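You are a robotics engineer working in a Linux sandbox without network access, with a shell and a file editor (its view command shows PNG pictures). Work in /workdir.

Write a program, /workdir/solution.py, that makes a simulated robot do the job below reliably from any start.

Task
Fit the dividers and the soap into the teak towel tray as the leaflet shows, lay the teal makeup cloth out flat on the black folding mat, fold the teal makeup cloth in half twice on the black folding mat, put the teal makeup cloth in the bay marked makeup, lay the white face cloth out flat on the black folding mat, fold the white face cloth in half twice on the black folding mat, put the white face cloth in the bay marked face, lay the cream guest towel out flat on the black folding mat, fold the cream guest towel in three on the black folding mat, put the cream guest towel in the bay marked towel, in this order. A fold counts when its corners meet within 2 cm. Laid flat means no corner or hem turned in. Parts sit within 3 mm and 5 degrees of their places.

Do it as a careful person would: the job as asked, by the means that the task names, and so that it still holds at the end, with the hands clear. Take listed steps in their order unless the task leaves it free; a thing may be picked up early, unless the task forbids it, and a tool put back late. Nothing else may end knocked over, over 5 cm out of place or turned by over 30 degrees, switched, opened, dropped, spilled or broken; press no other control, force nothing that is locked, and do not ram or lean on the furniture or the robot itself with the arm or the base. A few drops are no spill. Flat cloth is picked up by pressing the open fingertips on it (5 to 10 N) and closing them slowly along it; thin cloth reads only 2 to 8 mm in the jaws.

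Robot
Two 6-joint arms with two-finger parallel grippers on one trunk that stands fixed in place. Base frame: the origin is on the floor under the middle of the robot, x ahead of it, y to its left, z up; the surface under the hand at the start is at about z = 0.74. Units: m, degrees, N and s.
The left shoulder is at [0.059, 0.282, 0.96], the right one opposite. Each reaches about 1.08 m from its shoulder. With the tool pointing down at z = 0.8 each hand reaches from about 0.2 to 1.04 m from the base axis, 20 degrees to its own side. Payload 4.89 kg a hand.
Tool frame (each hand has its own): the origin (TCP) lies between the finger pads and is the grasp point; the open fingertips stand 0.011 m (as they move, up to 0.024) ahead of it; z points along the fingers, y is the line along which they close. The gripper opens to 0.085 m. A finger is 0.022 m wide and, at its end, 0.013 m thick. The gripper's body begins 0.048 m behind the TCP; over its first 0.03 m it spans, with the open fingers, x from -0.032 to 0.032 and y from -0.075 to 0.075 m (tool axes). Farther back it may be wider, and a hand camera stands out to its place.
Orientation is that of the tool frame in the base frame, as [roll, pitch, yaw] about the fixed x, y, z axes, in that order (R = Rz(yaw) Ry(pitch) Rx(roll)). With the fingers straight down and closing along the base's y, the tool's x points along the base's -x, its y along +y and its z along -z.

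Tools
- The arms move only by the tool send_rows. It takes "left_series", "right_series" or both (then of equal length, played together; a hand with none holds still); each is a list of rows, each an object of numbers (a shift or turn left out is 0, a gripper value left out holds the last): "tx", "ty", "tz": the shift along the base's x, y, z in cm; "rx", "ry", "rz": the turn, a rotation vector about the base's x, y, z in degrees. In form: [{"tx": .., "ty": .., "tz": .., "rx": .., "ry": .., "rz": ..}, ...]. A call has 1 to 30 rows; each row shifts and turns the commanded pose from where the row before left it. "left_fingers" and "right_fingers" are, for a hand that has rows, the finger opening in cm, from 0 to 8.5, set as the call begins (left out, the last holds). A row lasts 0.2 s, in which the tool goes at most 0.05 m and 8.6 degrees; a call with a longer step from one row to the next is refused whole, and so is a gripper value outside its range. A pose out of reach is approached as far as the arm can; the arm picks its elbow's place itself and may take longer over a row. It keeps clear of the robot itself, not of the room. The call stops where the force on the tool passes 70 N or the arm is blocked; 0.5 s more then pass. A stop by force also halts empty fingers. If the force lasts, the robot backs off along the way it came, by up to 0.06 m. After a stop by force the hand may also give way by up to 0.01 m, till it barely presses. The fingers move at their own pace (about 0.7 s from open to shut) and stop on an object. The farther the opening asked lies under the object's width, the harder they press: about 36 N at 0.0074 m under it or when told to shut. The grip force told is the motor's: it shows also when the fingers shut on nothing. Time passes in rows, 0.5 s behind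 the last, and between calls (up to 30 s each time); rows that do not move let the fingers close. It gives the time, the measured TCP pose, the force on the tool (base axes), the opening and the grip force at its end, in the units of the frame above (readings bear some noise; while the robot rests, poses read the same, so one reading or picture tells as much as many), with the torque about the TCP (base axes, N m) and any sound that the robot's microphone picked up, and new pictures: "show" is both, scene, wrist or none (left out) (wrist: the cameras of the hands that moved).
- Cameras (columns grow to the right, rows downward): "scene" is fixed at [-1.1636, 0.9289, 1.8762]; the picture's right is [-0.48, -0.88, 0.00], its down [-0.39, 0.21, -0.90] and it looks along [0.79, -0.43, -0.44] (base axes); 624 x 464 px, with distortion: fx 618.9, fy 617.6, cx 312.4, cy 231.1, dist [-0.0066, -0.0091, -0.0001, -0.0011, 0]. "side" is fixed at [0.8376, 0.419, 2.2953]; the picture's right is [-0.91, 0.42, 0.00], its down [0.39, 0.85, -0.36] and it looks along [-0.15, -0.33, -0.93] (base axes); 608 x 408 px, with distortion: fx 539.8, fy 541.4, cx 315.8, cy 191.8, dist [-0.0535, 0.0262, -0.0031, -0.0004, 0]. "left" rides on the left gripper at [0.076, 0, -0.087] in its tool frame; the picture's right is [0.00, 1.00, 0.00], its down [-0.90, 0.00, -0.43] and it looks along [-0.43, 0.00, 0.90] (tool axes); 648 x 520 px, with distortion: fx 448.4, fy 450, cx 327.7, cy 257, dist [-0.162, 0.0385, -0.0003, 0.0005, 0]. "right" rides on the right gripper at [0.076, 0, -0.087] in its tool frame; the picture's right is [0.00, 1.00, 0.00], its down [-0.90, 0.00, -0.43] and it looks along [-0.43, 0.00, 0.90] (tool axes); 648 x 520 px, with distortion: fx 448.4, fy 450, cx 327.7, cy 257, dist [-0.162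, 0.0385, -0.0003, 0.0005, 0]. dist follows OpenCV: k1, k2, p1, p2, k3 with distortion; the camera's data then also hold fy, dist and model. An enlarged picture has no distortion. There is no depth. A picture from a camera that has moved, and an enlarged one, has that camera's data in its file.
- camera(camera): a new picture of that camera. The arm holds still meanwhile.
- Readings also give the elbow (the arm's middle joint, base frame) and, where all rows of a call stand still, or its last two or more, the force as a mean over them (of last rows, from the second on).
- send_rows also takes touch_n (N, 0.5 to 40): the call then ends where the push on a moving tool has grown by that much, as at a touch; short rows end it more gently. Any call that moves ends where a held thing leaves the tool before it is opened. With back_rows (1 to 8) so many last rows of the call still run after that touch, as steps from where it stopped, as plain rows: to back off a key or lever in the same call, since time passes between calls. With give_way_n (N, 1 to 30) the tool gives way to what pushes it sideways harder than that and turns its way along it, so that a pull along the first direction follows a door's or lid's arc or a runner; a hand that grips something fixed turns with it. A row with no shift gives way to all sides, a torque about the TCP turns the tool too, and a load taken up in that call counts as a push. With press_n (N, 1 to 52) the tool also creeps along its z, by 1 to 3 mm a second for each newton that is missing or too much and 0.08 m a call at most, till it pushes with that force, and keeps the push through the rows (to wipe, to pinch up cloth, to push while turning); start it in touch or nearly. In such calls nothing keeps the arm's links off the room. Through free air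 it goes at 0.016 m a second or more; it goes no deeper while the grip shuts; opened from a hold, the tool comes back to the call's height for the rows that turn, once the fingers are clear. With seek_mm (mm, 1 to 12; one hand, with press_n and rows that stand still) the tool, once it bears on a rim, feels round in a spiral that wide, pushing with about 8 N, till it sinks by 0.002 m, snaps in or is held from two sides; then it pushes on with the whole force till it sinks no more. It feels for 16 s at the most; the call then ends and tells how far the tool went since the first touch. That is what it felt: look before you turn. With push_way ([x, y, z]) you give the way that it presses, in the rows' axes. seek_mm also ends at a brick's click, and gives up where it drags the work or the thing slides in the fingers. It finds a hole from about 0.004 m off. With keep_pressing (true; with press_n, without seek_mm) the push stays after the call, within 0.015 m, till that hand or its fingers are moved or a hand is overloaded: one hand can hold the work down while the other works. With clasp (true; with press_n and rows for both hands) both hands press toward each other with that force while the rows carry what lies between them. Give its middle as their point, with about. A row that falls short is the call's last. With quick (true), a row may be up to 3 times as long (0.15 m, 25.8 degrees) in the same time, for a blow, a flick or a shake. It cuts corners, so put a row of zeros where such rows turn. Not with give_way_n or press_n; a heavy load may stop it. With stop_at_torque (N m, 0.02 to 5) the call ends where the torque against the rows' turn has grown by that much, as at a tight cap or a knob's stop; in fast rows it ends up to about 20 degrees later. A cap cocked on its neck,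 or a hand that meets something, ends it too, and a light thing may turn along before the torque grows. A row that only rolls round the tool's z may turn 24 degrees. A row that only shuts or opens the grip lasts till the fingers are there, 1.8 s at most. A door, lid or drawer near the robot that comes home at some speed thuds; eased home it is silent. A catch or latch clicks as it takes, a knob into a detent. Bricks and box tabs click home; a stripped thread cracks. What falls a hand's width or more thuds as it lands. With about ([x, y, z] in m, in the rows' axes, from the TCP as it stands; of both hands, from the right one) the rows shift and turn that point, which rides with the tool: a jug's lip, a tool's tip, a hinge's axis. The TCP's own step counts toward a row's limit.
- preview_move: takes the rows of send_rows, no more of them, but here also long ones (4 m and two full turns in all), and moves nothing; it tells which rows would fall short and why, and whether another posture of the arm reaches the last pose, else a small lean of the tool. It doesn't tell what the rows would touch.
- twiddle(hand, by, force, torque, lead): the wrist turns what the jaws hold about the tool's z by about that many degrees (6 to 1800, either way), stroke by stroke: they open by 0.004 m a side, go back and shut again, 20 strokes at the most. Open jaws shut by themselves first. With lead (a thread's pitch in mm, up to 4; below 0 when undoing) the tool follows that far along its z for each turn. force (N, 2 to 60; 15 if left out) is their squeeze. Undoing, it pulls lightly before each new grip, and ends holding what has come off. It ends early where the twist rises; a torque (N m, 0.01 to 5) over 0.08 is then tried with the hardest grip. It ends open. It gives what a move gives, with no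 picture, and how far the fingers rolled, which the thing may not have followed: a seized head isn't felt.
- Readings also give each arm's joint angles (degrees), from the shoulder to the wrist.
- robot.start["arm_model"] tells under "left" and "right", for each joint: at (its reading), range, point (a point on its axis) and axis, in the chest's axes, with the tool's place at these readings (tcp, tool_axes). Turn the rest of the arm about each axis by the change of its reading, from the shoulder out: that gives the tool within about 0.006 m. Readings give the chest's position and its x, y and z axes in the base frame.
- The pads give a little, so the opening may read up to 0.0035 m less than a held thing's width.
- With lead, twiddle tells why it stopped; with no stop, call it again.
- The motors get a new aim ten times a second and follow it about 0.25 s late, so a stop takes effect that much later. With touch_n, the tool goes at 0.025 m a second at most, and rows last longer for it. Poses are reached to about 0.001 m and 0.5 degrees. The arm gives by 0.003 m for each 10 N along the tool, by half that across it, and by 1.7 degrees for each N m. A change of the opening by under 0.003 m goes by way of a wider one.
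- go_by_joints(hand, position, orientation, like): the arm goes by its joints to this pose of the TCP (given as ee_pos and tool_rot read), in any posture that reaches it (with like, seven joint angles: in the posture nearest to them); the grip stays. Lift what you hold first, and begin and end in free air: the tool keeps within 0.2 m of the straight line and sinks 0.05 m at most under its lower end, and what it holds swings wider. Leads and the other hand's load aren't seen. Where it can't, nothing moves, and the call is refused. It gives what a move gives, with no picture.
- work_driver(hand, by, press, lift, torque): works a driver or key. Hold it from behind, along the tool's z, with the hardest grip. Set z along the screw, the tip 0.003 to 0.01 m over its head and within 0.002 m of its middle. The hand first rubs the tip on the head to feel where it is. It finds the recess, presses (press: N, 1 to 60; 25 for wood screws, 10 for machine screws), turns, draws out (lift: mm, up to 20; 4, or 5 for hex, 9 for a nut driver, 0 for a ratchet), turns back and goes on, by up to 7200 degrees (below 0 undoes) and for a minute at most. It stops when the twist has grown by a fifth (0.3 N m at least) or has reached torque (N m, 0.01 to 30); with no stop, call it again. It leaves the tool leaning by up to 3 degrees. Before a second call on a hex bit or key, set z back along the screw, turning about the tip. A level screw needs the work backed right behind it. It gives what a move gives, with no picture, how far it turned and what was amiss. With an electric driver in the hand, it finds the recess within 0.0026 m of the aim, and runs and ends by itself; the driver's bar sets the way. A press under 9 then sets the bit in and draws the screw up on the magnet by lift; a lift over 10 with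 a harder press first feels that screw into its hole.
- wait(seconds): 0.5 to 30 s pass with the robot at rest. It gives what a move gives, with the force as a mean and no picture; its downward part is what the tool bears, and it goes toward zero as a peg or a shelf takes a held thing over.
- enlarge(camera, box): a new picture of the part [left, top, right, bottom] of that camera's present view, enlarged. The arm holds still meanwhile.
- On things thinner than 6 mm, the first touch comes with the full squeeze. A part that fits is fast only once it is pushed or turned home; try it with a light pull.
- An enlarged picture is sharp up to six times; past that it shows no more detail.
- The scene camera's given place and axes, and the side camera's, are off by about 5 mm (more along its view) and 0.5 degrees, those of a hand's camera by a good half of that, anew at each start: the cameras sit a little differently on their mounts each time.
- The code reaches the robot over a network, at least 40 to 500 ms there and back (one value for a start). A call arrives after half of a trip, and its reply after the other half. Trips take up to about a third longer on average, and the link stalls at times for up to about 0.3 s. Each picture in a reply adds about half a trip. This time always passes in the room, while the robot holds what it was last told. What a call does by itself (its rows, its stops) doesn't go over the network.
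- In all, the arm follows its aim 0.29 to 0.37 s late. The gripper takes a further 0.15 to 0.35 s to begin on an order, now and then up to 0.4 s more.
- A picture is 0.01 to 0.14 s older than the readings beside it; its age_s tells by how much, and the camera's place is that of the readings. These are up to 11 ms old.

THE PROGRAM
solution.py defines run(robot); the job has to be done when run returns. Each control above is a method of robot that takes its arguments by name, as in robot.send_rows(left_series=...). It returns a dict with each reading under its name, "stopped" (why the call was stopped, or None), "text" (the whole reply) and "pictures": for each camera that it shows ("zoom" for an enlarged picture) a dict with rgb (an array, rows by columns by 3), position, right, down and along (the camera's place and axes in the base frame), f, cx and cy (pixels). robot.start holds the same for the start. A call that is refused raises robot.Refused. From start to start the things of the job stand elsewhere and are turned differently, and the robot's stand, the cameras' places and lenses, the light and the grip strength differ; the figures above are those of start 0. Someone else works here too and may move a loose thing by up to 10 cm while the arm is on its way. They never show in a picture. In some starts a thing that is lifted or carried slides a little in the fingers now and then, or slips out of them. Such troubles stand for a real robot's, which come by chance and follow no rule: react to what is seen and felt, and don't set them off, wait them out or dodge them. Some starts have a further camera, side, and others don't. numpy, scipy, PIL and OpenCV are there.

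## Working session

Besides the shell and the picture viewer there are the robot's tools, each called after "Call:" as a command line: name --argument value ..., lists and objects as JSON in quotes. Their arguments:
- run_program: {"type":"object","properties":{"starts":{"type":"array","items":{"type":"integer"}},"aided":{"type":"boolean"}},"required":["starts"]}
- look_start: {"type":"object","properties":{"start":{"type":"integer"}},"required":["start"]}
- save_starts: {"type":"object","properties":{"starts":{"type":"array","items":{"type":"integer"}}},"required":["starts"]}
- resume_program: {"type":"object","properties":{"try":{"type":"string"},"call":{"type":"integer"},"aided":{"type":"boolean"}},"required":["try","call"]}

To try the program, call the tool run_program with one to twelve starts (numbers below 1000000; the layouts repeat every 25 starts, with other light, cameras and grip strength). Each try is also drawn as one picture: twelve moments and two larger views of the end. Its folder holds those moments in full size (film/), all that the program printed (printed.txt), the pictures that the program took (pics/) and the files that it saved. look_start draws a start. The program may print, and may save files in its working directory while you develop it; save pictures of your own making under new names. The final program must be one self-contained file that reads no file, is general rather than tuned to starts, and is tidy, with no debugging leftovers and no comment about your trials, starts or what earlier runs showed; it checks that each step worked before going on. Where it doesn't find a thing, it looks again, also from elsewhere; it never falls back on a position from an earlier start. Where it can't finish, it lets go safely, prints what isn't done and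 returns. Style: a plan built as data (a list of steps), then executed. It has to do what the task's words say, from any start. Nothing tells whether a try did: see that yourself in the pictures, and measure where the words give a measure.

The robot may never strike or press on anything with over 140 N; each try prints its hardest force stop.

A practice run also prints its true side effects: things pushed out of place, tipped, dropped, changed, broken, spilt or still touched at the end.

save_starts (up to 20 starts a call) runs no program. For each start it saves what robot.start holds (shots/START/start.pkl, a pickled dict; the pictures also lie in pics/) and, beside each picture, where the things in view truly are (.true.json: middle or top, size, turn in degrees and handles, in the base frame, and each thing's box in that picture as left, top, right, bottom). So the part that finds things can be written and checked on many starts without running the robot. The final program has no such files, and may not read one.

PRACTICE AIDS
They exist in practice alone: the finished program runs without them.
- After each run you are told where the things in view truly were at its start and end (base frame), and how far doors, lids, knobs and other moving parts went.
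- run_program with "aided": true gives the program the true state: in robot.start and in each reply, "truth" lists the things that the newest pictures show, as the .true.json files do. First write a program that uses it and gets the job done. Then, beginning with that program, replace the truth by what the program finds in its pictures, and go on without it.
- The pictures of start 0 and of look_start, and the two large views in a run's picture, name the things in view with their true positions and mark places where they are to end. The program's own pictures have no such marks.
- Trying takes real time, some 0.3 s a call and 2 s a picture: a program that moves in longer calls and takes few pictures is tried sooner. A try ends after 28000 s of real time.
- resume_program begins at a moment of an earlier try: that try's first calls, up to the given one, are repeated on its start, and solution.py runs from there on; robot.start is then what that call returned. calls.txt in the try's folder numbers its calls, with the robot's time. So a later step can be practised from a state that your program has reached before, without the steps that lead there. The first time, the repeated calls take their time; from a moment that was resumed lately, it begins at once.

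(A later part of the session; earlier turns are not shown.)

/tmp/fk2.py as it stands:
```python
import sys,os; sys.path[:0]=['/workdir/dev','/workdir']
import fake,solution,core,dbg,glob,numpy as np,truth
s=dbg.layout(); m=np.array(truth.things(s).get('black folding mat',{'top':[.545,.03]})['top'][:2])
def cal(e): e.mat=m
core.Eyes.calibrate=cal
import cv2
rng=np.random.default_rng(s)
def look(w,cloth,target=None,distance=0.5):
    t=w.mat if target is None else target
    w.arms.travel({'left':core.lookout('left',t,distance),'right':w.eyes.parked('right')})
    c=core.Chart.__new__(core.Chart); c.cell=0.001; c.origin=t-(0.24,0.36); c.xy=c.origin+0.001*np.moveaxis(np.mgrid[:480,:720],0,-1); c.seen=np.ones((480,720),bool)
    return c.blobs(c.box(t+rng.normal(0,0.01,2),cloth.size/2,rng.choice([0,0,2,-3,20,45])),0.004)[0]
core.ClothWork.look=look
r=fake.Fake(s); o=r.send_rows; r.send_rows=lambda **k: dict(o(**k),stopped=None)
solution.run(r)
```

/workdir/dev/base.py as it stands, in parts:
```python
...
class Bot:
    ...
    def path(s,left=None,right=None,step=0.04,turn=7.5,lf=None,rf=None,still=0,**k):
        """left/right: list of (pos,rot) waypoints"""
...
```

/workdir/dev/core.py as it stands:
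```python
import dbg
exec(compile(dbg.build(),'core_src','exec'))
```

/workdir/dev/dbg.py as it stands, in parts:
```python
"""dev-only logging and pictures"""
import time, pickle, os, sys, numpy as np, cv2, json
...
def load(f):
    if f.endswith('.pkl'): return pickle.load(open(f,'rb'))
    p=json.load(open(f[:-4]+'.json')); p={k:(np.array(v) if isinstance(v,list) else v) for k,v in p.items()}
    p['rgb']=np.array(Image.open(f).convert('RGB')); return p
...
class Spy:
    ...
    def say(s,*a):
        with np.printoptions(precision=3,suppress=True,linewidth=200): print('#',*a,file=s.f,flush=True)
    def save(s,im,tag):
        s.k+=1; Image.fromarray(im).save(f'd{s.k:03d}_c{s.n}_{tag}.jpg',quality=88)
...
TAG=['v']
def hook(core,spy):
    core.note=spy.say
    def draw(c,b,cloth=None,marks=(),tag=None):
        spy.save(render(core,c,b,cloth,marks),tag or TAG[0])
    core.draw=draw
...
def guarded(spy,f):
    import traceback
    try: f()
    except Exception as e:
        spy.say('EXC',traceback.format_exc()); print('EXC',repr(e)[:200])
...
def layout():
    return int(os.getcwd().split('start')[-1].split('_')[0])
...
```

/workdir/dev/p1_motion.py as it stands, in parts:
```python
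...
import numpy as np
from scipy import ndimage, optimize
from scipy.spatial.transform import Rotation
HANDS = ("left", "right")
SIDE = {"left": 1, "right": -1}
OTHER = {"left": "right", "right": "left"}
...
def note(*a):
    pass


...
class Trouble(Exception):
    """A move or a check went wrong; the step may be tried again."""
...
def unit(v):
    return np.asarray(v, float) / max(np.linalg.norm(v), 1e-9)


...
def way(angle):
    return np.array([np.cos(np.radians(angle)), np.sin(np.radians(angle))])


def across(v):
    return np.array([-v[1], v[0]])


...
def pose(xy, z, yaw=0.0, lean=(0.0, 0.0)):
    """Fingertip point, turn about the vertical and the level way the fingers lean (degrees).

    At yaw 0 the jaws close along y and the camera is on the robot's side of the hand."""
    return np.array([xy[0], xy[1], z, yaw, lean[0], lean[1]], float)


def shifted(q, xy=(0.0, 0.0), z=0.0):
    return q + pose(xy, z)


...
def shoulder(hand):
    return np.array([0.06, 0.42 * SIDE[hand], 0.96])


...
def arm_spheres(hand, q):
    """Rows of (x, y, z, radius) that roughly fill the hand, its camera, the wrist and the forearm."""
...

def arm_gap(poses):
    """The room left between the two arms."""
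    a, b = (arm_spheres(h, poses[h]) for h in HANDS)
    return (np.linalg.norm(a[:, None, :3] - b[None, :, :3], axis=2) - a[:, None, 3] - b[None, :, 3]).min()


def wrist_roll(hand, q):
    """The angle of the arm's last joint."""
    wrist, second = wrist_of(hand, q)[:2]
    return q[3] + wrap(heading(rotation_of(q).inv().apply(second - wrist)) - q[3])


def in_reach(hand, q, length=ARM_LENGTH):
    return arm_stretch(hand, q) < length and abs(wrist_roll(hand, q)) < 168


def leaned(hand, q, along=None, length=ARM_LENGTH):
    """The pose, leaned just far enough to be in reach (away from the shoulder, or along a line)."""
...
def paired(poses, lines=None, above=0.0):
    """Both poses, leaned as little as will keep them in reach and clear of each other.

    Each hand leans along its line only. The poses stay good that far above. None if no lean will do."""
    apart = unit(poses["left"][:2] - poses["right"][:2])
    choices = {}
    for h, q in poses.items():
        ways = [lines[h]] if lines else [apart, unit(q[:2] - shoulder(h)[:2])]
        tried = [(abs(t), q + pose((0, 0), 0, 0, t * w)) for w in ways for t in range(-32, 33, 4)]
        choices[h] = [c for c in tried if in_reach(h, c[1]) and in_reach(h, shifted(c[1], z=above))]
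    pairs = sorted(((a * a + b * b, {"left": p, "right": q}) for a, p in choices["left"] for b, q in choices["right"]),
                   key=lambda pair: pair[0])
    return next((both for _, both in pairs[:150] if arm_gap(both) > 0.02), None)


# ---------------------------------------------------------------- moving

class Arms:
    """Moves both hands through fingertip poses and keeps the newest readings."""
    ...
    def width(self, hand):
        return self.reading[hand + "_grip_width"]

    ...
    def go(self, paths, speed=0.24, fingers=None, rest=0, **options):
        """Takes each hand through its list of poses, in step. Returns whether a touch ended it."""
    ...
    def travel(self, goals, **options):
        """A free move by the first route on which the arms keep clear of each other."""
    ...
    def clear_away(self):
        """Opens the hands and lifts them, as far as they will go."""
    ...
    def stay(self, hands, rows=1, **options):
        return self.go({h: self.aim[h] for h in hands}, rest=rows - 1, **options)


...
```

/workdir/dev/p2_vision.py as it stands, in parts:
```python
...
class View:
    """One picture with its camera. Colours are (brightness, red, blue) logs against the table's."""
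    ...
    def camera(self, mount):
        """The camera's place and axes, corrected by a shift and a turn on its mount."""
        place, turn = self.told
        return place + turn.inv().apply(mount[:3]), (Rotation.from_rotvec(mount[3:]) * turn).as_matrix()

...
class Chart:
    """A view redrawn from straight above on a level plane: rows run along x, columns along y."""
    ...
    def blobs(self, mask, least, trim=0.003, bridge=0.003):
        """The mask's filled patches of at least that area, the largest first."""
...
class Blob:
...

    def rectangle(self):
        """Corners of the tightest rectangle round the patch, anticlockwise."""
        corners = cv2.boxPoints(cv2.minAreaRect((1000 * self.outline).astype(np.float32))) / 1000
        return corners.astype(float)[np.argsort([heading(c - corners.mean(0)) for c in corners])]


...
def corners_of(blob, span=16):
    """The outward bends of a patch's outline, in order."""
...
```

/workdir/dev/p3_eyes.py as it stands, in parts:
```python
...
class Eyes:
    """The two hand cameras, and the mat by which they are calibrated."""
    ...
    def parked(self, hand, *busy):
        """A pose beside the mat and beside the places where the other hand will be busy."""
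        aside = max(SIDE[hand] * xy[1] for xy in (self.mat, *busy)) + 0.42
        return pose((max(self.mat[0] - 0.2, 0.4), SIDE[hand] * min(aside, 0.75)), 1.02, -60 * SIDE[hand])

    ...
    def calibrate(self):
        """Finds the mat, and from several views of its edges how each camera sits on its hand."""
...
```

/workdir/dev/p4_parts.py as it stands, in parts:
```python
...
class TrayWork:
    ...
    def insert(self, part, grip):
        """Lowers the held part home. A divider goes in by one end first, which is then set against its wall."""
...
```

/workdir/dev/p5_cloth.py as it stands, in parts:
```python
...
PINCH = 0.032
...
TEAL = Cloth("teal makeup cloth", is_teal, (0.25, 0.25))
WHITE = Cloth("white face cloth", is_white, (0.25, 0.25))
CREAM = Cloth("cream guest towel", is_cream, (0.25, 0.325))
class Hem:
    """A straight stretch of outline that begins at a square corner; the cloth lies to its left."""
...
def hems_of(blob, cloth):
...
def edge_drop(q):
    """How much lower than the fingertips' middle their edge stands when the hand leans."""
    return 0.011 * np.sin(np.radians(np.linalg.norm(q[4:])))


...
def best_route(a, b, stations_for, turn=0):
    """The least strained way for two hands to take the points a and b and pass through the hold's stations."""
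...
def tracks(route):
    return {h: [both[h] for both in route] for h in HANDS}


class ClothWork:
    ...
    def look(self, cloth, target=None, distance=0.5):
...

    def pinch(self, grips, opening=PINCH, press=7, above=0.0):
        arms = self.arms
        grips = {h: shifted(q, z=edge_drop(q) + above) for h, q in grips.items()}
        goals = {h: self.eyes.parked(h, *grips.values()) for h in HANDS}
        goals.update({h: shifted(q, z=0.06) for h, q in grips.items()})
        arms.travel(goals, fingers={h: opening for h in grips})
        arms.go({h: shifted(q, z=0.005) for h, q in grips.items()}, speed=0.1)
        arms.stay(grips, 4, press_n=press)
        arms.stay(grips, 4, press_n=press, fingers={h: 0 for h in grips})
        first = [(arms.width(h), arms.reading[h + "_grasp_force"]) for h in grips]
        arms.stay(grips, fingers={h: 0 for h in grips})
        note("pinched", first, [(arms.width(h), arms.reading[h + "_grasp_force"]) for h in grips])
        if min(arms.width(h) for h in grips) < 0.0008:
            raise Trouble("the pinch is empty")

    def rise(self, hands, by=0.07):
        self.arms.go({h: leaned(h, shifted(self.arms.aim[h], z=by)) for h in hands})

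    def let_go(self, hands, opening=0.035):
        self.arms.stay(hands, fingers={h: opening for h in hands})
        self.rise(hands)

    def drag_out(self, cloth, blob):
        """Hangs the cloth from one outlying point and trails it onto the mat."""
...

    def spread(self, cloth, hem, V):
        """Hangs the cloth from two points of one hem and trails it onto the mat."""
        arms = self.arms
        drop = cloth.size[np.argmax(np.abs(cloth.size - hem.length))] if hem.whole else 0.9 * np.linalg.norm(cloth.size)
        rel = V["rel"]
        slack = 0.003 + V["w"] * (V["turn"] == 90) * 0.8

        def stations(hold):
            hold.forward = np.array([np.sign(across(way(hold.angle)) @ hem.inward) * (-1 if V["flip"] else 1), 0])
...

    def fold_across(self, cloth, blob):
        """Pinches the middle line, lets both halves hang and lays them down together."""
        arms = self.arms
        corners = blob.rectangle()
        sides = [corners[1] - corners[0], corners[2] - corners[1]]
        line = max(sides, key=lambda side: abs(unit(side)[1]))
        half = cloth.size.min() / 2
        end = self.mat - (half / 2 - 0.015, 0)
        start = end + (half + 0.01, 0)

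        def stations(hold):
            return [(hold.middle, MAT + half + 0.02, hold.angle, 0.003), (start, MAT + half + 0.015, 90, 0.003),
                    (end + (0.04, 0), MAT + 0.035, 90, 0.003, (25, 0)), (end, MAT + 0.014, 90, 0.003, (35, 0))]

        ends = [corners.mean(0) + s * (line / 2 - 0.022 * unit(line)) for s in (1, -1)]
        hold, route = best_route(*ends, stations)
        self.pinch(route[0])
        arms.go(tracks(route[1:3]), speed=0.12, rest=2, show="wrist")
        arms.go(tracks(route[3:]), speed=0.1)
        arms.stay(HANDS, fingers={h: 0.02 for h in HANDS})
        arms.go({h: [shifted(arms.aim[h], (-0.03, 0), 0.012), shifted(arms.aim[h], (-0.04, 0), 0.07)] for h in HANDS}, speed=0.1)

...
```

```bash
cd /workdir
grep -A4 PROBE runs/014_start4/log.txt | cut -c1-200; for s in 1 7; do tail -12 runs/012_start$s/log.txt | grep -E 'pinched|press_n' | cut -c1-200; done; echo; grep -h -B7 'pinch is empty' runs/012_start{1,7,18,19,9}/log.txt | grep -E "spread|press_n|pinched|drag" | cut -c1-290
```

```text
# PROBE (0.643, -0.17200000000000001) 0 0.045 7 (0, 0)
3 t=258.3 (3) 12 {'right_fingers': 4.5} R [0.6443,-0.1733,0.828] [180,0,180] F[-0.4,0.7,0.4] w0.045 g0.0 stops so far: 4, the hardest at 120 N
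4 t=259.9 (1) 3  R [0.6423,-0.173,0.7721] [180,0,-180] F[0.1,-0.3,0.4] w0.045 g0.1 stops so far: 4, the hardest at 120 N
5 t=261.6 (1) 4 {'press_n': 7} R [0.6426,-0.1726,0.7644] [180,0,-180] F[-2.6,-0.5,7.9] w0.0457 g0.5 stops so far: 4, the hardest at 120 N
6 t=264.6 (3) 4 {'right_fingers': 0, 'press_n': 7} R [0.6424,-0.1726,0.7669] [180,0,-180] F[-3.5,0.4,9.5] w0.0 g27.9 stops so far: 4, the hardest at 120 N
--
# PROBE (0.643, 0.043) 0 0.03 12 (0, 0)
14 t=276.0 (2) 5 {'right_fingers': 3.0} R [0.6439,0.0415,0.8286] [180,0,180] F[0.1,0.5,0.0] w0.03 g0.1 stops so far: 4, the hardest at 120 N
15 t=277.6 (2) 3  R [0.6428,0.0432,0.7728] [-180,0,-180] F[-0.2,0.8,0.2] w0.03 g0.0 stops so far: 4, the hardest at 120 N
16 t=279.4 (1) 4 {'press_n': 12} R [0.6426,0.0439,0.7662] [-180,0,-180] F[-3.8,-3.2,15.6] w0.0308 g2.2 stops so far: 4, the hardest at 120 N
17 t=282.4 (2) 4 {'right_fingers': 0, 'press_n': 12} R [0.6429,0.0435,0.7667] [180,0,-180] F[-3.2,-2.5,13.3] w0.0 g31.0 stops so far: 4, the hardest at 120 N
--
# PROBE (0.6849999999999999, -0.07) -90 0.045 7 (0, 0)
25 t=295.0 (4) 12 {'right_fingers': 4.5} R [0.6833,-0.0713,0.8288] [180,0,90] F[-0.2,0.9,0.0] w0.0448 g0.0 stops so far: 4, the hardest at 120 N
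26 t=296.6 (1) 3  R [0.6853,-0.0698,0.7745] [-180,0,90] F[0.0,-1.1,0.5] w0.0448 g0.1 stops so far: 4, the hardest at 120 N
27 t=298.4 (2) 4 {'press_n': 7} R [0.6854,-0.07,0.7648] [180,0,90] F[-1.0,-1.1,3.2] w0.0448 g0.1 stops so far: 4, the hardest at 120 N
28 t=301.1 (3) 4 {'right_fingers': 0, 'press_n': 7} R [0.6852,-0.0698,0.7669] [180,0,90] F[-1.8,-0.5,8.4] w0.0 g28.9 stops so far: 4, the hardest at 120 N
135 t=304.3 (5) 4 {'press_n': 7} L [0.6531,0.2802,0.7665] [-180,0,179] F[-0.5,0.2,9.0] w0.0457 g1.1 
136 t=308.2 (13) 4 {'left_fingers': 0, 'press_n': 7} L [0.6528,0.2808,0.769] [180,0,179] F[-0.5,0.1,6.6] w0.0021 g34.7 
# pinched [(0.0021, 34.7)] [(0.0021, 35.0)]
120 t=326.4 (6) 4 {'press_n': 7} R [0.5516,-0.007,0.7671] [-180,0,-180] F[-0.8,-1.0,8.4] w0.0453 g1.1 
121 t=333.1 (24) 4 {'right_fingers': 0, 'press_n': 7} R [0.5522,-0.0064,0.7692] [179,0,-179] F[3.1,2.3,6.4] w0.0031 g16.9 
# pinched [(0.0031, 16.9)] [(0.0031, 16.3)]

# spread [0.551 0.127] [0.785 0.149] 0.235 True 5 {'right': 0, 'left': -180} [-1.  0.] {'turn': 0, 'w': 0.032, 'depth': 0.014, 'inset': 0.014, 'g': 0, 'rel': 'sweep', 'flip': 1}
103 t=231.6 (4) 4 {'press_n': 7} L [0.7695,0.1609,0.7681] [-180,0,5] F[-3.1,0.2,8.4] w0.0322 g1.4 R [0.5621,0.1428,0.7679] [180,4,-175] F[-1.6,-0.7,8.3] w0.0328 g0.8 
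104 t=233.8 (8) 4 {'left_fingers': 0, 'right_fingers': 0, 'press_n': 7} L [0.7701,0.1616,0.7691] [-180,0,5] F[0.4,1.8,7.4] w0.0 g27.8 R [0.5623,0.1429,0.769] [180,4,-175] F[0.7,1.7,6.8] w0.0016 g34.8 
# pinched [(0.0, 27.8), (0.0016, 34.8)] [(0.0, 27.1), (0.0016, 34.6)]
# spread [ 0.465 -0.068] [ 0.684 -0.088] 0.22 True 175 {'right': 0, 'left': -180} [1. 0.] {'turn': 0, 'w': 0.032, 'depth': 0.008, 'inset': 0.014, 'g': 1, 'rel': 'sweep', 'flip': 1}
51 t=140.6 (4) 4 {'press_n': 7} L [0.4785,-0.0603,0.7695] [180,4,175] F[-3.1,1.2,9.7] w0.0321 g1.6 R [0.6744,-0.0782,0.7768] [-180,4,-5] F[3.1,2.2,5.3] w0.0333 g1.8 
52 t=143.2 (7) 4 {'left_fingers': 0, 'right_fingers': 0, 'press_n': 7} L [0.479,-0.0603,0.7702] [180,4,175] F[-0.7,3.1,7.5] w0.0009 g39.9 R [0.6721,-0.079,0.7688] [-180,4,-5] F[-0.1,-0.4,10.6] w0.0 g31.3 
# pinched [(0.0009, 39.9), (0.0, 31.3)] [(0.0009, 39.6), (0.0, 30.4)]
# spread [0.677 0.032] [0.441 0.024] 0.236 True 2 {'right': 0, 'left': -180} [1. 0.] {'turn': 0, 'w': 0.032, 'depth': 0.008, 'inset': 0.014, 'g': 1, 'rel': 'drop', 'flip': 1}
99 t=277.6 (4) 4 {'press_n': 7} L [0.6635,0.0242,0.7682] [180,-1,2] F[-0.3,-0.1,8.6] w0.0318 g0.6 R [0.4539,0.0185,0.7674] [-180,4,-178] F[-3.9,-0.8,10.1] w0.0322 g1.2 
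100 t=280.1 (6) 4 {'left_fingers': 0, 'right_fingers': 0, 'press_n': 7} L [0.6652,0.0244,0.773] [180,-1,2] F[3.4,1.5,8.6] w0.0021 g39.5 R [0.4545,0.0178,0.7689] [180,4,-178] F[-1.5,-0.5,7.6] w0.0 g31.2 
# pinched [(0.0021, 39.5), (0.0, 31.2)] [(0.0021, 40.1), (0.0, 31.0)]
# spread [0.483 0.232] [ 0.48  -0.003] 0.235 True 89 {'right': 0, 'left': -180} [-1.  0.] {'turn': 0, 'w': 0.032, 'depth': 0.008, 'inset': 0.014, 'g': 1, 'rel': 'lean', 'flip': 0}
45 t=91.1 (4) 4 {'press_n': 7} L [0.4911,0.2189,0.7681] [180,0,89] F[-0.7,0.7,6.7] w0.0321 g0.9 R [0.4889,0.0118,0.7674] [-179,0,-91] F[-0.3,-2.6,7.6] w0.0317 g0.3 
46 t=93.3 (6) 4 {'left_fingers': 0, 'right_fingers': 0, 'press_n': 7} L [0.4922,0.2193,0.7686] [180,0,89] F[2.1,1.2,7.2] w0.0018 g43.5 R [0.4883,0.0116,0.7665] [-180,0,-91] F[0.0,-0.8,4.3] w0.0 g35.9 
# pinched [(0.0018, 43.5), (0.0, 35.9)] [(0.0018, 43.4), (0.0, 34.9)]
# spread [0.482 0.233] [0.469 0.   ] 0.233 True 87 {'right': 0, 'left': -180} [1. 0.] {'turn': 0, 'w': 0.032, 'depth': 0.008, 'inset': 0.014, 'g': 1, 'rel': 'lean', 'flip': 1}
55 t=110.2 (4) 4 {'press_n': 7} L [0.4906,0.2185,0.7683] [180,0,87] F[-1.1,0.4,5.8] w0.0327 g0.0 R [0.478,0.0128,0.7672] [-179,0,-93] F[-1.5,-0.7,8.5] w0.0322 g0.3 
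56 t=112.8 (6) 4 {'left_fingers': 0, 'right_fingers': 0, 'press_n': 7} L [0.49,0.2183,0.7686] [-180,0,87] F[-2.4,-2.5,6.9] w0.0016 g44.6 R [0.4779,0.0129,0.7654] [-180,0,-93] F[-1.1,-1.9,8.1] w0.0 g34.1 
# pinched [(0.0016, 44.6), (0.0, 34.1)] [(0.0016, 43.7), (0.0, 34.0)]
# spread [ 0.769 -0.048] [0.772 0.185] 0.234 True 89 {'right': 0, 'left': -180} [1. 0.] {'turn': 0, 'w': 0.032, 'depth': 0.014, 'inset': 0.014, 'g': 0, 'rel': 'plain', 'flip': 0}
93 t=192.7 (4) 4 {'press_n': 7} L [0.7582,0.1712,0.7675] [180,0,90] F[-0.7,1.3,9.7] w0.0317 g1.5 R [0.757,-0.0325,0.7677] [180,0,-91] F[-1.4,-0.4,8.9] w0.032 g1.2 
94 t=194.8 (5) 4 {'left_fingers': 0, 'right_fingers': 0, 'press_n': 7} L [0.7565,0.1707,0.7686] [-180,0,90] F[-4.2,1.2,6.0] w0.0025 g39.2 R [0.7563,-0.0323,0.7682] [-180,0,-91] F[-1.9,2.2,7.5] w0.0 g31.4 
# pinched [(0.0025, 39.2), (0.0, 31.4)] [(0.0025, 40.5), (0.0, 31.6)]
```

```bash
cd /workdir; cat > dev/looks.py <<'E'
"""offline: the calibrated views of a run, in order: (call, hand, View), and the mat"""
import glob,re,os,numpy as np,dbg,core
def views(d):
    log=open(d+'/log.txt').read()
    m=re.search(r'# calibrated (.*)',log).group(1)
    nums=[float(x) for x in re.findall(r'-?\d+\.?\d*(?:e-?\d+)?',m)]
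    mat=np.array(nums[:2]); mounts={'left':np.array(nums[5:11])/1000,'right':np.array(nums[11:17])/1000}
    pics=sorted(glob.glob(d+'/pics/*.png'),key=lambda f:(int(os.path.basename(f).split('_')[0]),f)); pics=[p for p in pics if not os.path.basename(p).startswith('000')]
    out={}; i=0
    for l in log.split('\n'):
        w=l.split()
        if len(w)>1 and w[1]=='camera':
            h='left' if "'left'" in l else 'right'; assert h in pics[i],(l,pics[i]); out[int(w[0])]=(pics[i],mounts[h]); i+=1
        elif "'show': 'wrist'" in l: i+=(' L [' in l)+(' R [' in l)
    return mat,out
def view(v): return core.View(dbg.load(v[0]),v[1])
def blob(d,call,cloth,z=0.745):
    mat,vs=views(d); c=core.Chart(view(vs[call]),mat,(0.24,0.36),z)
    room=(c.xy[...,1]>mat[1]-0.21)&(c.xy[...,0]>mat[0]-0.19)
    return min(c.blobs(cloth.colour(c)&room,0.005),key=lambda b:np.linalg.norm(b.middle-mat))
E
cat > /tmp/q.py <<'E'
import sys; sys.path.insert(0,'/workdir/dev')
import looks,core,numpy as np
from core import *
np.set_printoptions(precision=1,suppress=True,linewidth=200)
for s,c,cl in [(4,66,WHITE),(4,78,WHITE),(4,90,WHITE),(4,101,WHITE),(4,112,WHITE),(9,78,WHITE),(9,90,WHITE),(1,78,WHITE),(19,86,CREAM),(19,97,CREAM)]:
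    b=looks.blob(f'/workdir/runs/012_start{s}',c,cl,0.744)
    r=b.rectangle(); p=b.outline
    q=np.array([p[np.argmax(p@(unit(r[i]-r[i-1])+unit(r[i]-r[(i+1)%4])))] for i in range(4)])
    print(s,c,'area',round(b.area*1e4),'rect',1000*np.linalg.norm(r-np.roll(r,1,0),axis=1)[:2],'sides',1000*np.linalg.norm(q-np.roll(q,1,0),axis=1),'diag',1000*np.linalg.norm(q[:2]-q[2:],axis=1),'perim',len(p),'mid',1000*np.array([np.ptp(p[np.abs((p-b.middle)@unit(r[i+1]-r[i]))<0.003]@across(unit(r[i+1]-r[i]))) for i in (0,1)]))
E
python /tmp/q.py; grep -i -A6 'teal makeup\|white face\|cream guest' shots/0/pics/000_side.true.json | tr -d ' \n' | cut -c1-900
```

```text
4 66 area 586 rect [246.  248.5] sides [241.7 246.1 241.5 233.5] diag [338.8 341.8] perim 975 mid [242.1 240.1]
4 78 area 568 rect [250.1 237. ] sides [237.7 234.1 247.1 234.1] diag [337.6 336.3] perim 972 mid [246.1 228. ]
4 90 area 586 rect [254. 238.] sides [242.8 232.9 252.1 229.6] diag [340.8 336.5] perim 968 mid [248.  236.1]
4 101 area 617 rect [252.6 250. ] sides [251.6 244.8 244.2 239.1] diag [342.5 350.2] perim 990 mid [247.  249.1]
4 112 area 296 rect [258.5 124.1] sides [239.7 111.2 253.5 118.4] diag [267.5 276.3] perim 734 mid [249.1 121.1]
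9 78 area 601 rect [250.9 250. ] sides [224.8 241.2 250.1 243.6] diag [347.1 330.9] perim 975 mid [246.1 246.2]
9 90 area 612 rect [249.3 249.4] sides [243.8 246.2 231.  242.4] diag [335.  346.1] perim 973 mid [247.1 247.1]
1 78 area 597 rect [253.2 248.8] sides [247.7 235.4 228.  232.2] diag [312.9 352.7] perim 970 mid [244.7 247.5]
19 86 area 729 rect [303.2 250.1] sides [301.1 248.  291.4 235. ] diag [380.7 383.6] perim 1093 mid [296.6 246.2]
19 97 area 268 rect [110.2 250.2] sides [103.3 244.3 105.2 247. ] diag [269.7 264.1] perim 709 mid [105.9 248.5]
{"time_s":0.0,"things":[{"name":"longdivider","centre":[0.901,-0.446,0.767],"size":[0.357,0.012,0.046],"yaw":-89.0,"tilt":0,"foot_top_z":[0.744,0.79],"box":[162,91,206,189]},{"name":"shortdivider","centre":[0.868,-0.424,0.767],"size":[0.157,0.006,0.046],"yaw":-89.0,"tilt":0,"foot_top_z":[0.744,0.79],"box":[186,117,208,164]},{"name":"greenbathsoap","centre":[0.828,-0.15,0.755],"size":[0.072,0.046,0.03],"yaw":159.0,"tilt":0,"foot_top_z":[0.74,0.77],"box":[229,202,254,220]},{"name":"tealmakeupcloth","centre":[0.508,0.282,0.755],"corners":[[0.586,0.317,0.753],[0.476,0.365,0.755],[0.467,0.195,0.749],[0.557,0.165,0.742]],"top_z":0.783,"box":[380,290,421,326]},{"name":"blackfoldingmat","top":[0.595,-0.07,0.743],"size":[0.38,0.29],"yaw":-90.0},{"name":"baymarkedmakeup","top":[0.729,-0.374,0.746],"size":[0.158,0.176],"yaw":-90.0},{"name":"whitefacecloth","centre":[0.751,0.317,0.758],"corners":[[0
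```

```bash
cd /workdir; python - <<'E'
import re
p='dev/p1_motion.py'; s=open(p).read()
a=s.index('def arm_gap(poses):'); b=s.index('def wrist_roll')
s=s[:a]+'''def gap_between(a, b):
    return (spatial.distance.cdist(a[:, :3], b[:, :3]) - a[:, 3:] - b[:, 3]).min()


def arm_gap(poses):
    """The room left between the two arms."""
    return gap_between(*(arm_spheres(h, poses[h]) for h in HANDS))


'''+s[b:]
a=s.index('    apart = unit(poses["left"]'); b=s.index('# ---------------------------------------------------------------- moving')
s=s[:a]+'''    def usable(h, q):
        return in_reach(h, q) and in_reach(h, shifted(q, z=above))

    if all(usable(h, q) for h, q in poses.items()) and arm_gap(poses) > 0.015:
        return poses
    apart = unit(poses["left"][:2] - poses["right"][:2])
    choices = []
    for h in HANDS:
        ways = [lines[h]] if lines else [apart, unit(poses[h][:2] - shoulder(h)[:2])]
        tried = [(t * t, poses[h] + pose((0, 0), 0, 0, t * w)) for w in ways for t in range(-32, 33, 4)]
        choices.append([(cost, q, arm_spheres(h, q)) for cost, q in tried if usable(h, q)])
    for left, right in sorted(itertools.product(*choices), key=lambda pair: pair[0][0] + pair[1][0]):
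        if gap_between(left[2], right[2]) > 0.015:
            return {"left": left[1], "right": right[1]}


'''+s[b:]
s=s.replace('import cv2\n','import itertools\n\nimport cv2\n',1).replace('import ndimage, optimize','import ndimage, optimize, spatial')
open(p,'w').write(s)

p='dev/p2_vision.py'; s=open(p).read()
s=s.replace('''    def rectangle(self):''','''    def exit(self, start, direction):
        """The last point of the outline on a line through the start."""
        near = self.outline[np.abs((self.outline - start) @ across(direction)) < 0.004]
        return start + direction * ((near - start) @ direction).max(initial=0)

    def rectangle(self):''')
open(p,'w').write(s)

p='dev/p5_cloth.py'; s=open(p).read()
a=s.index('    def pinch(self'); b=s.index('    def rise(')
s=s[:a]+'''    def pinch(self, grips, opening=PINCH, press=7, above=0.0):
        arms = self.arms
        grips = {h: shifted(q, z=edge_drop(q) + above) for h, q in grips.items()}
        goals = {h: self.eyes.parked(h, *grips.values()) for h in HANDS}
        goals.update({h: shifted(q, z=0.06) for h, q in grips.items()})
        arms.travel(goals, fingers={h: opening for h in grips})
        for attempt in range(2):
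            arms.go({h: shifted(q, z=0.005) for h, q in grips.items()}, speed=0.1)
            arms.stay(grips, 4, press_n=press)
            arms.stay(grips, 4, press_n=press, fingers={h: 0 for h in grips})
            note("pinched", opening, [(h, arms.width(h), arms.reading[h + "_grasp_force"], round(np.linalg.norm(q[4:]))) for h, q in grips.items()])
            grips = {h: q for h, q in grips.items() if arms.width(h) < 0.0013}
            if not grips:
                return
            arms.go({h: shifted(q, z=0.025) for h, q in grips.items()}, fingers={h: opening + 0.004 for h in grips}, rest=2)
        raise Trouble("the pinch is empty")

'''+s[b:]
a=s.index('    def spread(self'); b=s.index('    def fold_across')
s=s[:a]+'''    def plan_spread(self, cloth, hem, V):
        drop = cloth.size[np.argmax(np.abs(cloth.size - hem.length))] if hem.whole else 0.9 * np.linalg.norm(cloth.size)

        def stations(hold):
            hold.forward = f = np.array([np.sign(across(way(hold.angle)) @ hem.inward) * -1 if hem.whole else 1.0, 0])
            end = self.mat + f * (min(drop / 2, 0.135) - 0.02)
            start = np.clip(end - f * (drop + 0.02), (0.33, -1), (self.mat[0] + 0.16, 1))
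            z = {"drop": 0.03, "high": 0.045}.get(V["rel"], 0.01)
            return [(hold.middle + 0.3 * drop * hem.inward, MAT + 0.7 * drop, hold.angle, 0.008),
                    ((hold.middle + start) / 2, MAT + drop + 0.03, (hold.angle + 90) / 2, 0.008),
                    (start, MAT + drop + 0.01, 90, 0.003),
                    (end - 0.05 * f, MAT + 0.05, 90, 0.003), (end, MAT + z, 90, 0.003)]

        ends = [p + V["inset"] * s * hem.along + V["depth"] * hem.inward for p, s in ((hem.start, 1), (hem.end, -1))]
        return best_route(*ends, stations)

    def spread(self, hem, hold, route, V):
        """Hangs the cloth from two points of one hem and trails it onto the mat."""
        arms = self.arms
        note("spread", hem.start, hem.end, round(hem.length, 3), hem.whole, round(hold.angle), hold.twists, hold.forward, V)
        self.pinch({h: q + pose((0, 0), 0, 0, V["tilt"] * hem.inward) for h, q in route[0].items()}, V["w"])
        arms.go(tracks(route[1:4]), rest=3)
        arms.go(tracks(route[4:]), speed=0.16)
        if V["rel"] == "sweep":
            low = {h: np.r_[q[:2], MAT + 0.004 + edge_drop(q), q[3:]] for h, q in arms.aim.items()}
            arms.stay(HANDS, fingers={h: 0.05 for h in HANDS})
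            arms.go(low)
            arms.go({h: leaned(h, shifted(low[h], 0.06 * hold.forward)) for h in HANDS}, speed=0.06)
            self.rise(HANDS)
        else:
            self.let_go(HANDS, 0.05)

    def unfold(self, cloth, blob, variant):
        """One move that leaves the cloth flatter."""
        ROUGH = dict(w=0.032, depth=0.018, inset=0.014, tilt=0, rel="drop")
        hems = hems_of(blob, cloth)
        for hem in hems:
            hem.worth += 0.04 * self.dice.random() + 0.15 * (cloth is CREAM and hem.whole and hem.length > 0.29)
            for held in self.held:
                hem.worth -= 0.3 * (hem.inward @ held[1] > 0.7 and abs((hem.start - held[0]) @ held[1]) < 0.06)
        hems = [hem for hem in sorted(hems, key=lambda hem: -hem.worth) if hem.worth > 0.1][:4]
        far = max(itertools.combinations([c.point + 0.02 * c.inward for c in corners_of(blob)], 2),
                  key=lambda pair: np.linalg.norm(pair[0] - pair[1]) + 0.03 * self.dice.random(), default=None)
        if far and np.linalg.norm(far[0] - far[1]) > 0.18 and self.last != "stretch":
            hems.append(Hem(*far, False, None))
        if np.linalg.norm(blob.middle - self.mat) > 0.2 or self.stalls >= 3:
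            hems, self.stalls = [], 0
        for hem in hems:
            V = variant() if hem.whole else ROUGH if hem.worth else dict(ROUGH, depth=0, inset=0, w=0.04)
            try:
                hold, route = self.plan_spread(cloth, hem, V)
            except Trouble:
                note("no route", hem.start, hem.end)
                continue
            self.last = "whole" if hem.whole else "part" if hem.worth else "stretch"
            self.length = hem.length
            self.spread(hem, hold, route, V)
            self.held = [(self.arms.aim["left"][:2], -hold.forward)]
            return V
        self.last, self.length = "drag", 0
        self.held = []
        self.drag_out(cloth, blob)

    held, last, stalls = [], None, 0

'''+s[b:]
open(p,'w').write(s)
E
cat > solution.py <<'E'
import sys,os; sys.path.insert(0,'/workdir/dev')
import core,dbg,truth,numpy as np,itertools
from core import *
STARTS=[0,1,2,3,4,6,7,9,14,17,18,19]
G=[dict(w=0.032,depth=0.014,tilt=0),dict(w=0.032,depth=0.012,tilt=1.5),dict(w=0.026,depth=0.019,tilt=0),dict(w=0.022,depth=0.009,tilt=2)]
VS=[dict(G[i%4],g=i%4,rel=['drop','high','sweep'][i%3],inset=[0.014,0.028][(i//4+i//12)%2]) for i in range(24)]
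# name, tilt, opening, press, stepwise
P=[('A',0,.04,7,0),('B',2,.04,7,0),('C',4,.04,7,0),('D',2,.06,7,0),('E',2.5,.04,20,0),('F',8,.04,7,0),('M',2.5,.04,7,1),('N',0,.04,7,1),('H',0,.06,30,0),('O',1,.06,20,0),('Q',2.5,.04,3,0)]
def measure(blob):
    r=blob.rectangle(); p=blob.outline
    q=np.array([p[np.argmax(p@(unit(r[i]-r[i-1])+unit(r[i]-r[(i+1)%4])))] for i in range(4)])
    return 'area',round(blob.area*1e4),'sides',np.round(1000*np.linalg.norm(q-np.roll(q,1,0),axis=1)),'diag',np.round(1000*np.linalg.norm(q[:2]-q[2:],axis=1))
def run(robot):
    spy=dbg.Spy(robot); dbg.hook(core,spy); n=STARTS.index(dbg.layout())
    def main():
        a=Arms(spy); e=Eyes(a); e.calibrate(); w=ClothWork(a,e)
        cloth,at=[(TEAL,(-0.04,0.33)),(WHITE,(0.17,0.39)),(CREAM,(0.27,0.13))][n%3]
        target=e.mat+at; k=0; best=0
        for step in range(20):
            try:
                blob=w.look(cloth,target); target=None; dbg.TAG[0]='v'
                full=blob.area/cloth.size.prod(); spy.say('STATE',w.last,round(getattr(w,'length',0),3),round(full,2),*measure(blob))
                w.stalls=0 if full>best+0.04 or full>0.85 else w.stalls+1; best=full if w.stalls==0 or w.last=='drag' else best
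                if (k>=3 and full>0.92) or spy.t>280: break
                V=w.unfold(cloth,blob,lambda:VS[(7*n+k)%24]); dbg.TAG[0]=w.last
                if w.last=='whole': k+=1; dbg.TAG[0]=f"g{V['g']}{V['rel']}{int(V['inset']*1000)}"
            except Trouble as t: spy.say('TROUBLE',t); dbg.TAG[0]='fail'; a.clear_away()
        dbg.TAG[0]='fold'
        w.fold_across(cloth,blob)
        for i in range(4):
          try:
            blob=w.look(cloth,None,0.42); dbg.TAG[0]='after'
            name,tilt,op,press,steps=P[(4*n+i)%len(P)]
            h='left' if e.mat[1]>0.0 else 'right'; s=SIDE[h]
            out=[np.array([0,-s]),np.array([0,s]),np.array([1,0]),np.array([1,0])][i]
            base=blob.middle+(0,[0,0,-0.045,0.045][i])
            edge=blob.exit(base,out); xy=edge-out*(op/2-0.004) if name!='H' else edge-out*0.05
            q=pose(xy,MAT,0 if i<2 else -90*s,-tilt*out)
            spy.say('PROBE',name,xy)
            a.travel({h:shifted(q,z=0.06),OTHER[h]:leaned(OTHER[h],pose(e.mat+(-0.03,-0.33*s),0.87,90*s,(0,35*s)))},fingers={h:op})
            a.go({h:shifted(q,z=0.007)},speed=0.1); a.stay([h],5,press_n=press); spy.say('torque',a.reading[h+'_torque'])
            if steps:
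                for g in (0.03,0.02,0.01): a.go({h:shifted(a.aim[h],-out*0.005)},speed=0.01,press_n=press,fingers={h:g})
            a.stay([h],4,press_n=press,fingers={h:0}); a.stay([h],fingers={h:0})
            tag=f"{name}_w{a.width(h)*1000:.1f}"; print(tag,end=' ')
            q=a.aim[h].copy()
            try: a.go({h:shifted(q,-0.015*out,0.05)},speed=0.08)
            except Trouble as t: tag+='lost'
            spy.save(spy.camera(camera=OTHER[h])['pictures'][OTHER[h]]['rgb'],'O'+tag); spy.save(spy.camera(camera=h)['pictures'][h]['rgb'],'S'+tag)
            a.go({h:shifted(q,0.01*out,0.012)},speed=0.08); w.let_go([h],op)
          except Trouble as t: spy.say('TROUBLE',t); a.clear_away()
        w.look(cloth,None,0.42)
    dbg.guarded(spy,main)
E
sed -i 's/^solution.run(r)/r.camera=lambda camera: dict(pictures={camera:dict(rgb=np.zeros((9,9,3),np.uint8))},stopped=None,text=""); solution.run(r)/' /tmp/fk2.py
for s in 0 1 2 14; do mkdir -p /tmp/x_start$s; cd /tmp/x_start$s; rm -f d*.jpg; ( time python /tmp/fk2.py ) 2>&1 | grep -v '^$\|user\|sys'; grep -c 'no route' log.txt; grep -h 'TROUBLE\|Error' log.txt | sort | uniq -c; done
```

```text
A_w2.0 B_w2.0 C_w2.0 D_w2.0 
real	0m3.430s
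0
E_w2.0 F_w2.0 M_w2.0 N_w2.0 
real	0m4.557s
1
H_w2.0 O_w2.0 Q_w2.0 A_w2.0 
real	0m3.045s
0
Q_w2.0 A_w2.0 B_w2.0 C_w2.0 
real	0m2.522s
0
```

```bash
cd /workdir; cat > /tmp/q.py <<'E'
import sys,time; sys.path.insert(0,'/workdir/dev')
import looks,core,numpy as np
from core import *
np.set_printoptions(precision=2,suppress=True,linewidth=200)
class E: pass
for s,c,cl in [(0,49,TEAL),(0,39,TEAL),(2,40,CREAM),(2,60,CREAM),(3,32,TEAL),(6,51,CREAM),(14,29,CREAM),(17,37,TEAL),(7,37,TEAL)]:
    d=f'/workdir/runs/012_start{s}'; b=looks.blob(d,c,cl); e=E(); e.mat=looks.views(d)[0]; w=ClothWork(None,e)
    hems=hems_of(b,cl)[:3]+[Hem(*max(itertools.combinations([c.point + 0.02 * c.inward for c in corners_of(b)], 2),key=lambda p:np.linalg.norm(p[0]-p[1])),False,0)]
    for h in hems:
        t=time.time()
        try: hold,route=w.plan_spread(cl,h,dict(w=0.032, depth=0.018, inset=0.014, tilt=0, rel="drop")); r=(round(hold.angle),hold.twists,[[round(np.linalg.norm(q[4:])) for q in x.values()] for x in route])
        except Trouble: r=None
        print(s,c,round(h.length,3),round(h.worth,2),r,round(time.time()-t,1))
E
python /tmp/q.py
```

```text
0 49 0.107 0.11 (114, {'right': 0, 'left': -180}, [[8, 8], [12, 8], [12, 8], [8, 8], [8, 8], [8, 8]]) 1.3
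0 49 0.107 0.1 (114, {'right': 0, 'left': -180}, [[8, 8], [12, 8], [12, 8], [8, 8], [8, 8], [8, 8]]) 1.1
0 49 0.263 0 (68, {'right': 0, 'left': -180}, [[0, 0], [0, 0], [0, 0], [0, 0], [0, 0], [0, 0]]) 0.1
0 39 0.281 0 (61, {'right': 0, 'left': -180}, [[0, 0], [0, 0], [0, 0], [0, 0], [0, 0], [0, 0]]) 0.1
2 40 0.36 0 (78, {'right': 0, 'left': -180}, [[0, 0], [0, 0], [0, 0], [0, 0], [0, 0], [0, 0]]) 0.1
2 60 0.171 0.14 (44, {'right': 0, 'left': -180}, [[0, 0], [8, 0], [0, 0], [0, 0], [0, 0], [0, 0]]) 0.2
2 60 0.101 0.09 (143, {'right': 0, 'left': -180}, [[12, 12], [12, 12], [12, 12], [12, 8], [12, 8], [12, 8]]) 1.1
2 60 0.352 0 (72, {'right': 0, 'left': -180}, [[0, 0], [0, 0], [0, 0], [0, 0], [0, 0], [0, 0]]) 0.1
3 32 0.117 0.12 (191, {'right': 0, 'left': -180}, [[12, 16], [16, 8], [8, 4], [8, 4], [8, 4], [8, 4]]) 3.0
3 32 0.223 0 (52, {'right': 0, 'left': -180}, [[0, 0], [0, 0], [0, 0], [0, 0], [0, 0], [0, 0]]) 0.1
6 51 0.11 0.11 (91, {'right': 0, 'left': -180}, [[4, 8], [8, 8], [8, 8], [8, 8], [8, 8], [8, 8]]) 1.1
6 51 0.247 0 (149, {'right': 0, 'left': -180}, [[0, 0], [0, 0], [0, 0], [0, 0], [0, 0], [0, 0]]) 0.1
14 29 0.12 0.15 (163, {'right': 0, 'left': -180}, [[12, 12], [12, 12], [8, 8], [4, 4], [4, 4], [8, 0]]) 1.4
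14 29 0.107 0.13 (76, {'right': 0, 'left': -180}, [[8, 8], [12, 8], [12, 8], [8, 8], [8, 8], [8, 8]]) 0.9
14 29 0.12 0.13 (163, {'right': 0, 'left': -180}, [[12, 12], [12, 12], [8, 8], [4, 4], [4, 4], [8, 0]]) 1.5
14 29 0.268 0 (50, {'right': 0, 'left': -180}, [[0, 0], [0, 0], [0, 0], [0, 0], [0, 0], [0, 0]]) 0.1
17 37 0.092 0.12 (23, {'right': 0, 'left': -180}, [[12, 12], [16, 12], [16, 12], [16, 12], [16, 12], [16, 12]]) 1.3
17 37 0.103 0.11 (162, {'right': 0, 'left': -180}, [[12, 16], [12, 12], [12, 12], [12, 8], [12, 8], [12, 8]]) 2.5
17 37 0.253 0 (140, {'right': 0, 'left': -180}, [[0, 0], [0, 0], [0, 0], [0, 0], [0, 0], [0, 0]]) 0.0
7 37 0.212 0.22 (177, {'right': 0, 'left': -180}, [[4, 4], [4, 4], [0, 0], [0, 0], [0, 0], [0, 0]]) 0.9
7 37 0.142 0.16 (180, {'right': 0, 'left': -180}, [[12, 12], [12, 8], [4, 4], [4, 0], [4, 0], [4, 0]]) 3.3
7 37 0.12 0.13 (85, {'right': 0, 'left': -180}, [[4, 4], [8, 4], [8, 4], [4, 4], [4, 4], [4, 4]]) 1.0
7 37 0.217 0 (144, {'right': 0, 'left': -180}, [[0, 0], [0, 0], [0, 0], [0, 0], [0, 0], [0, 0]]) 0.0
```

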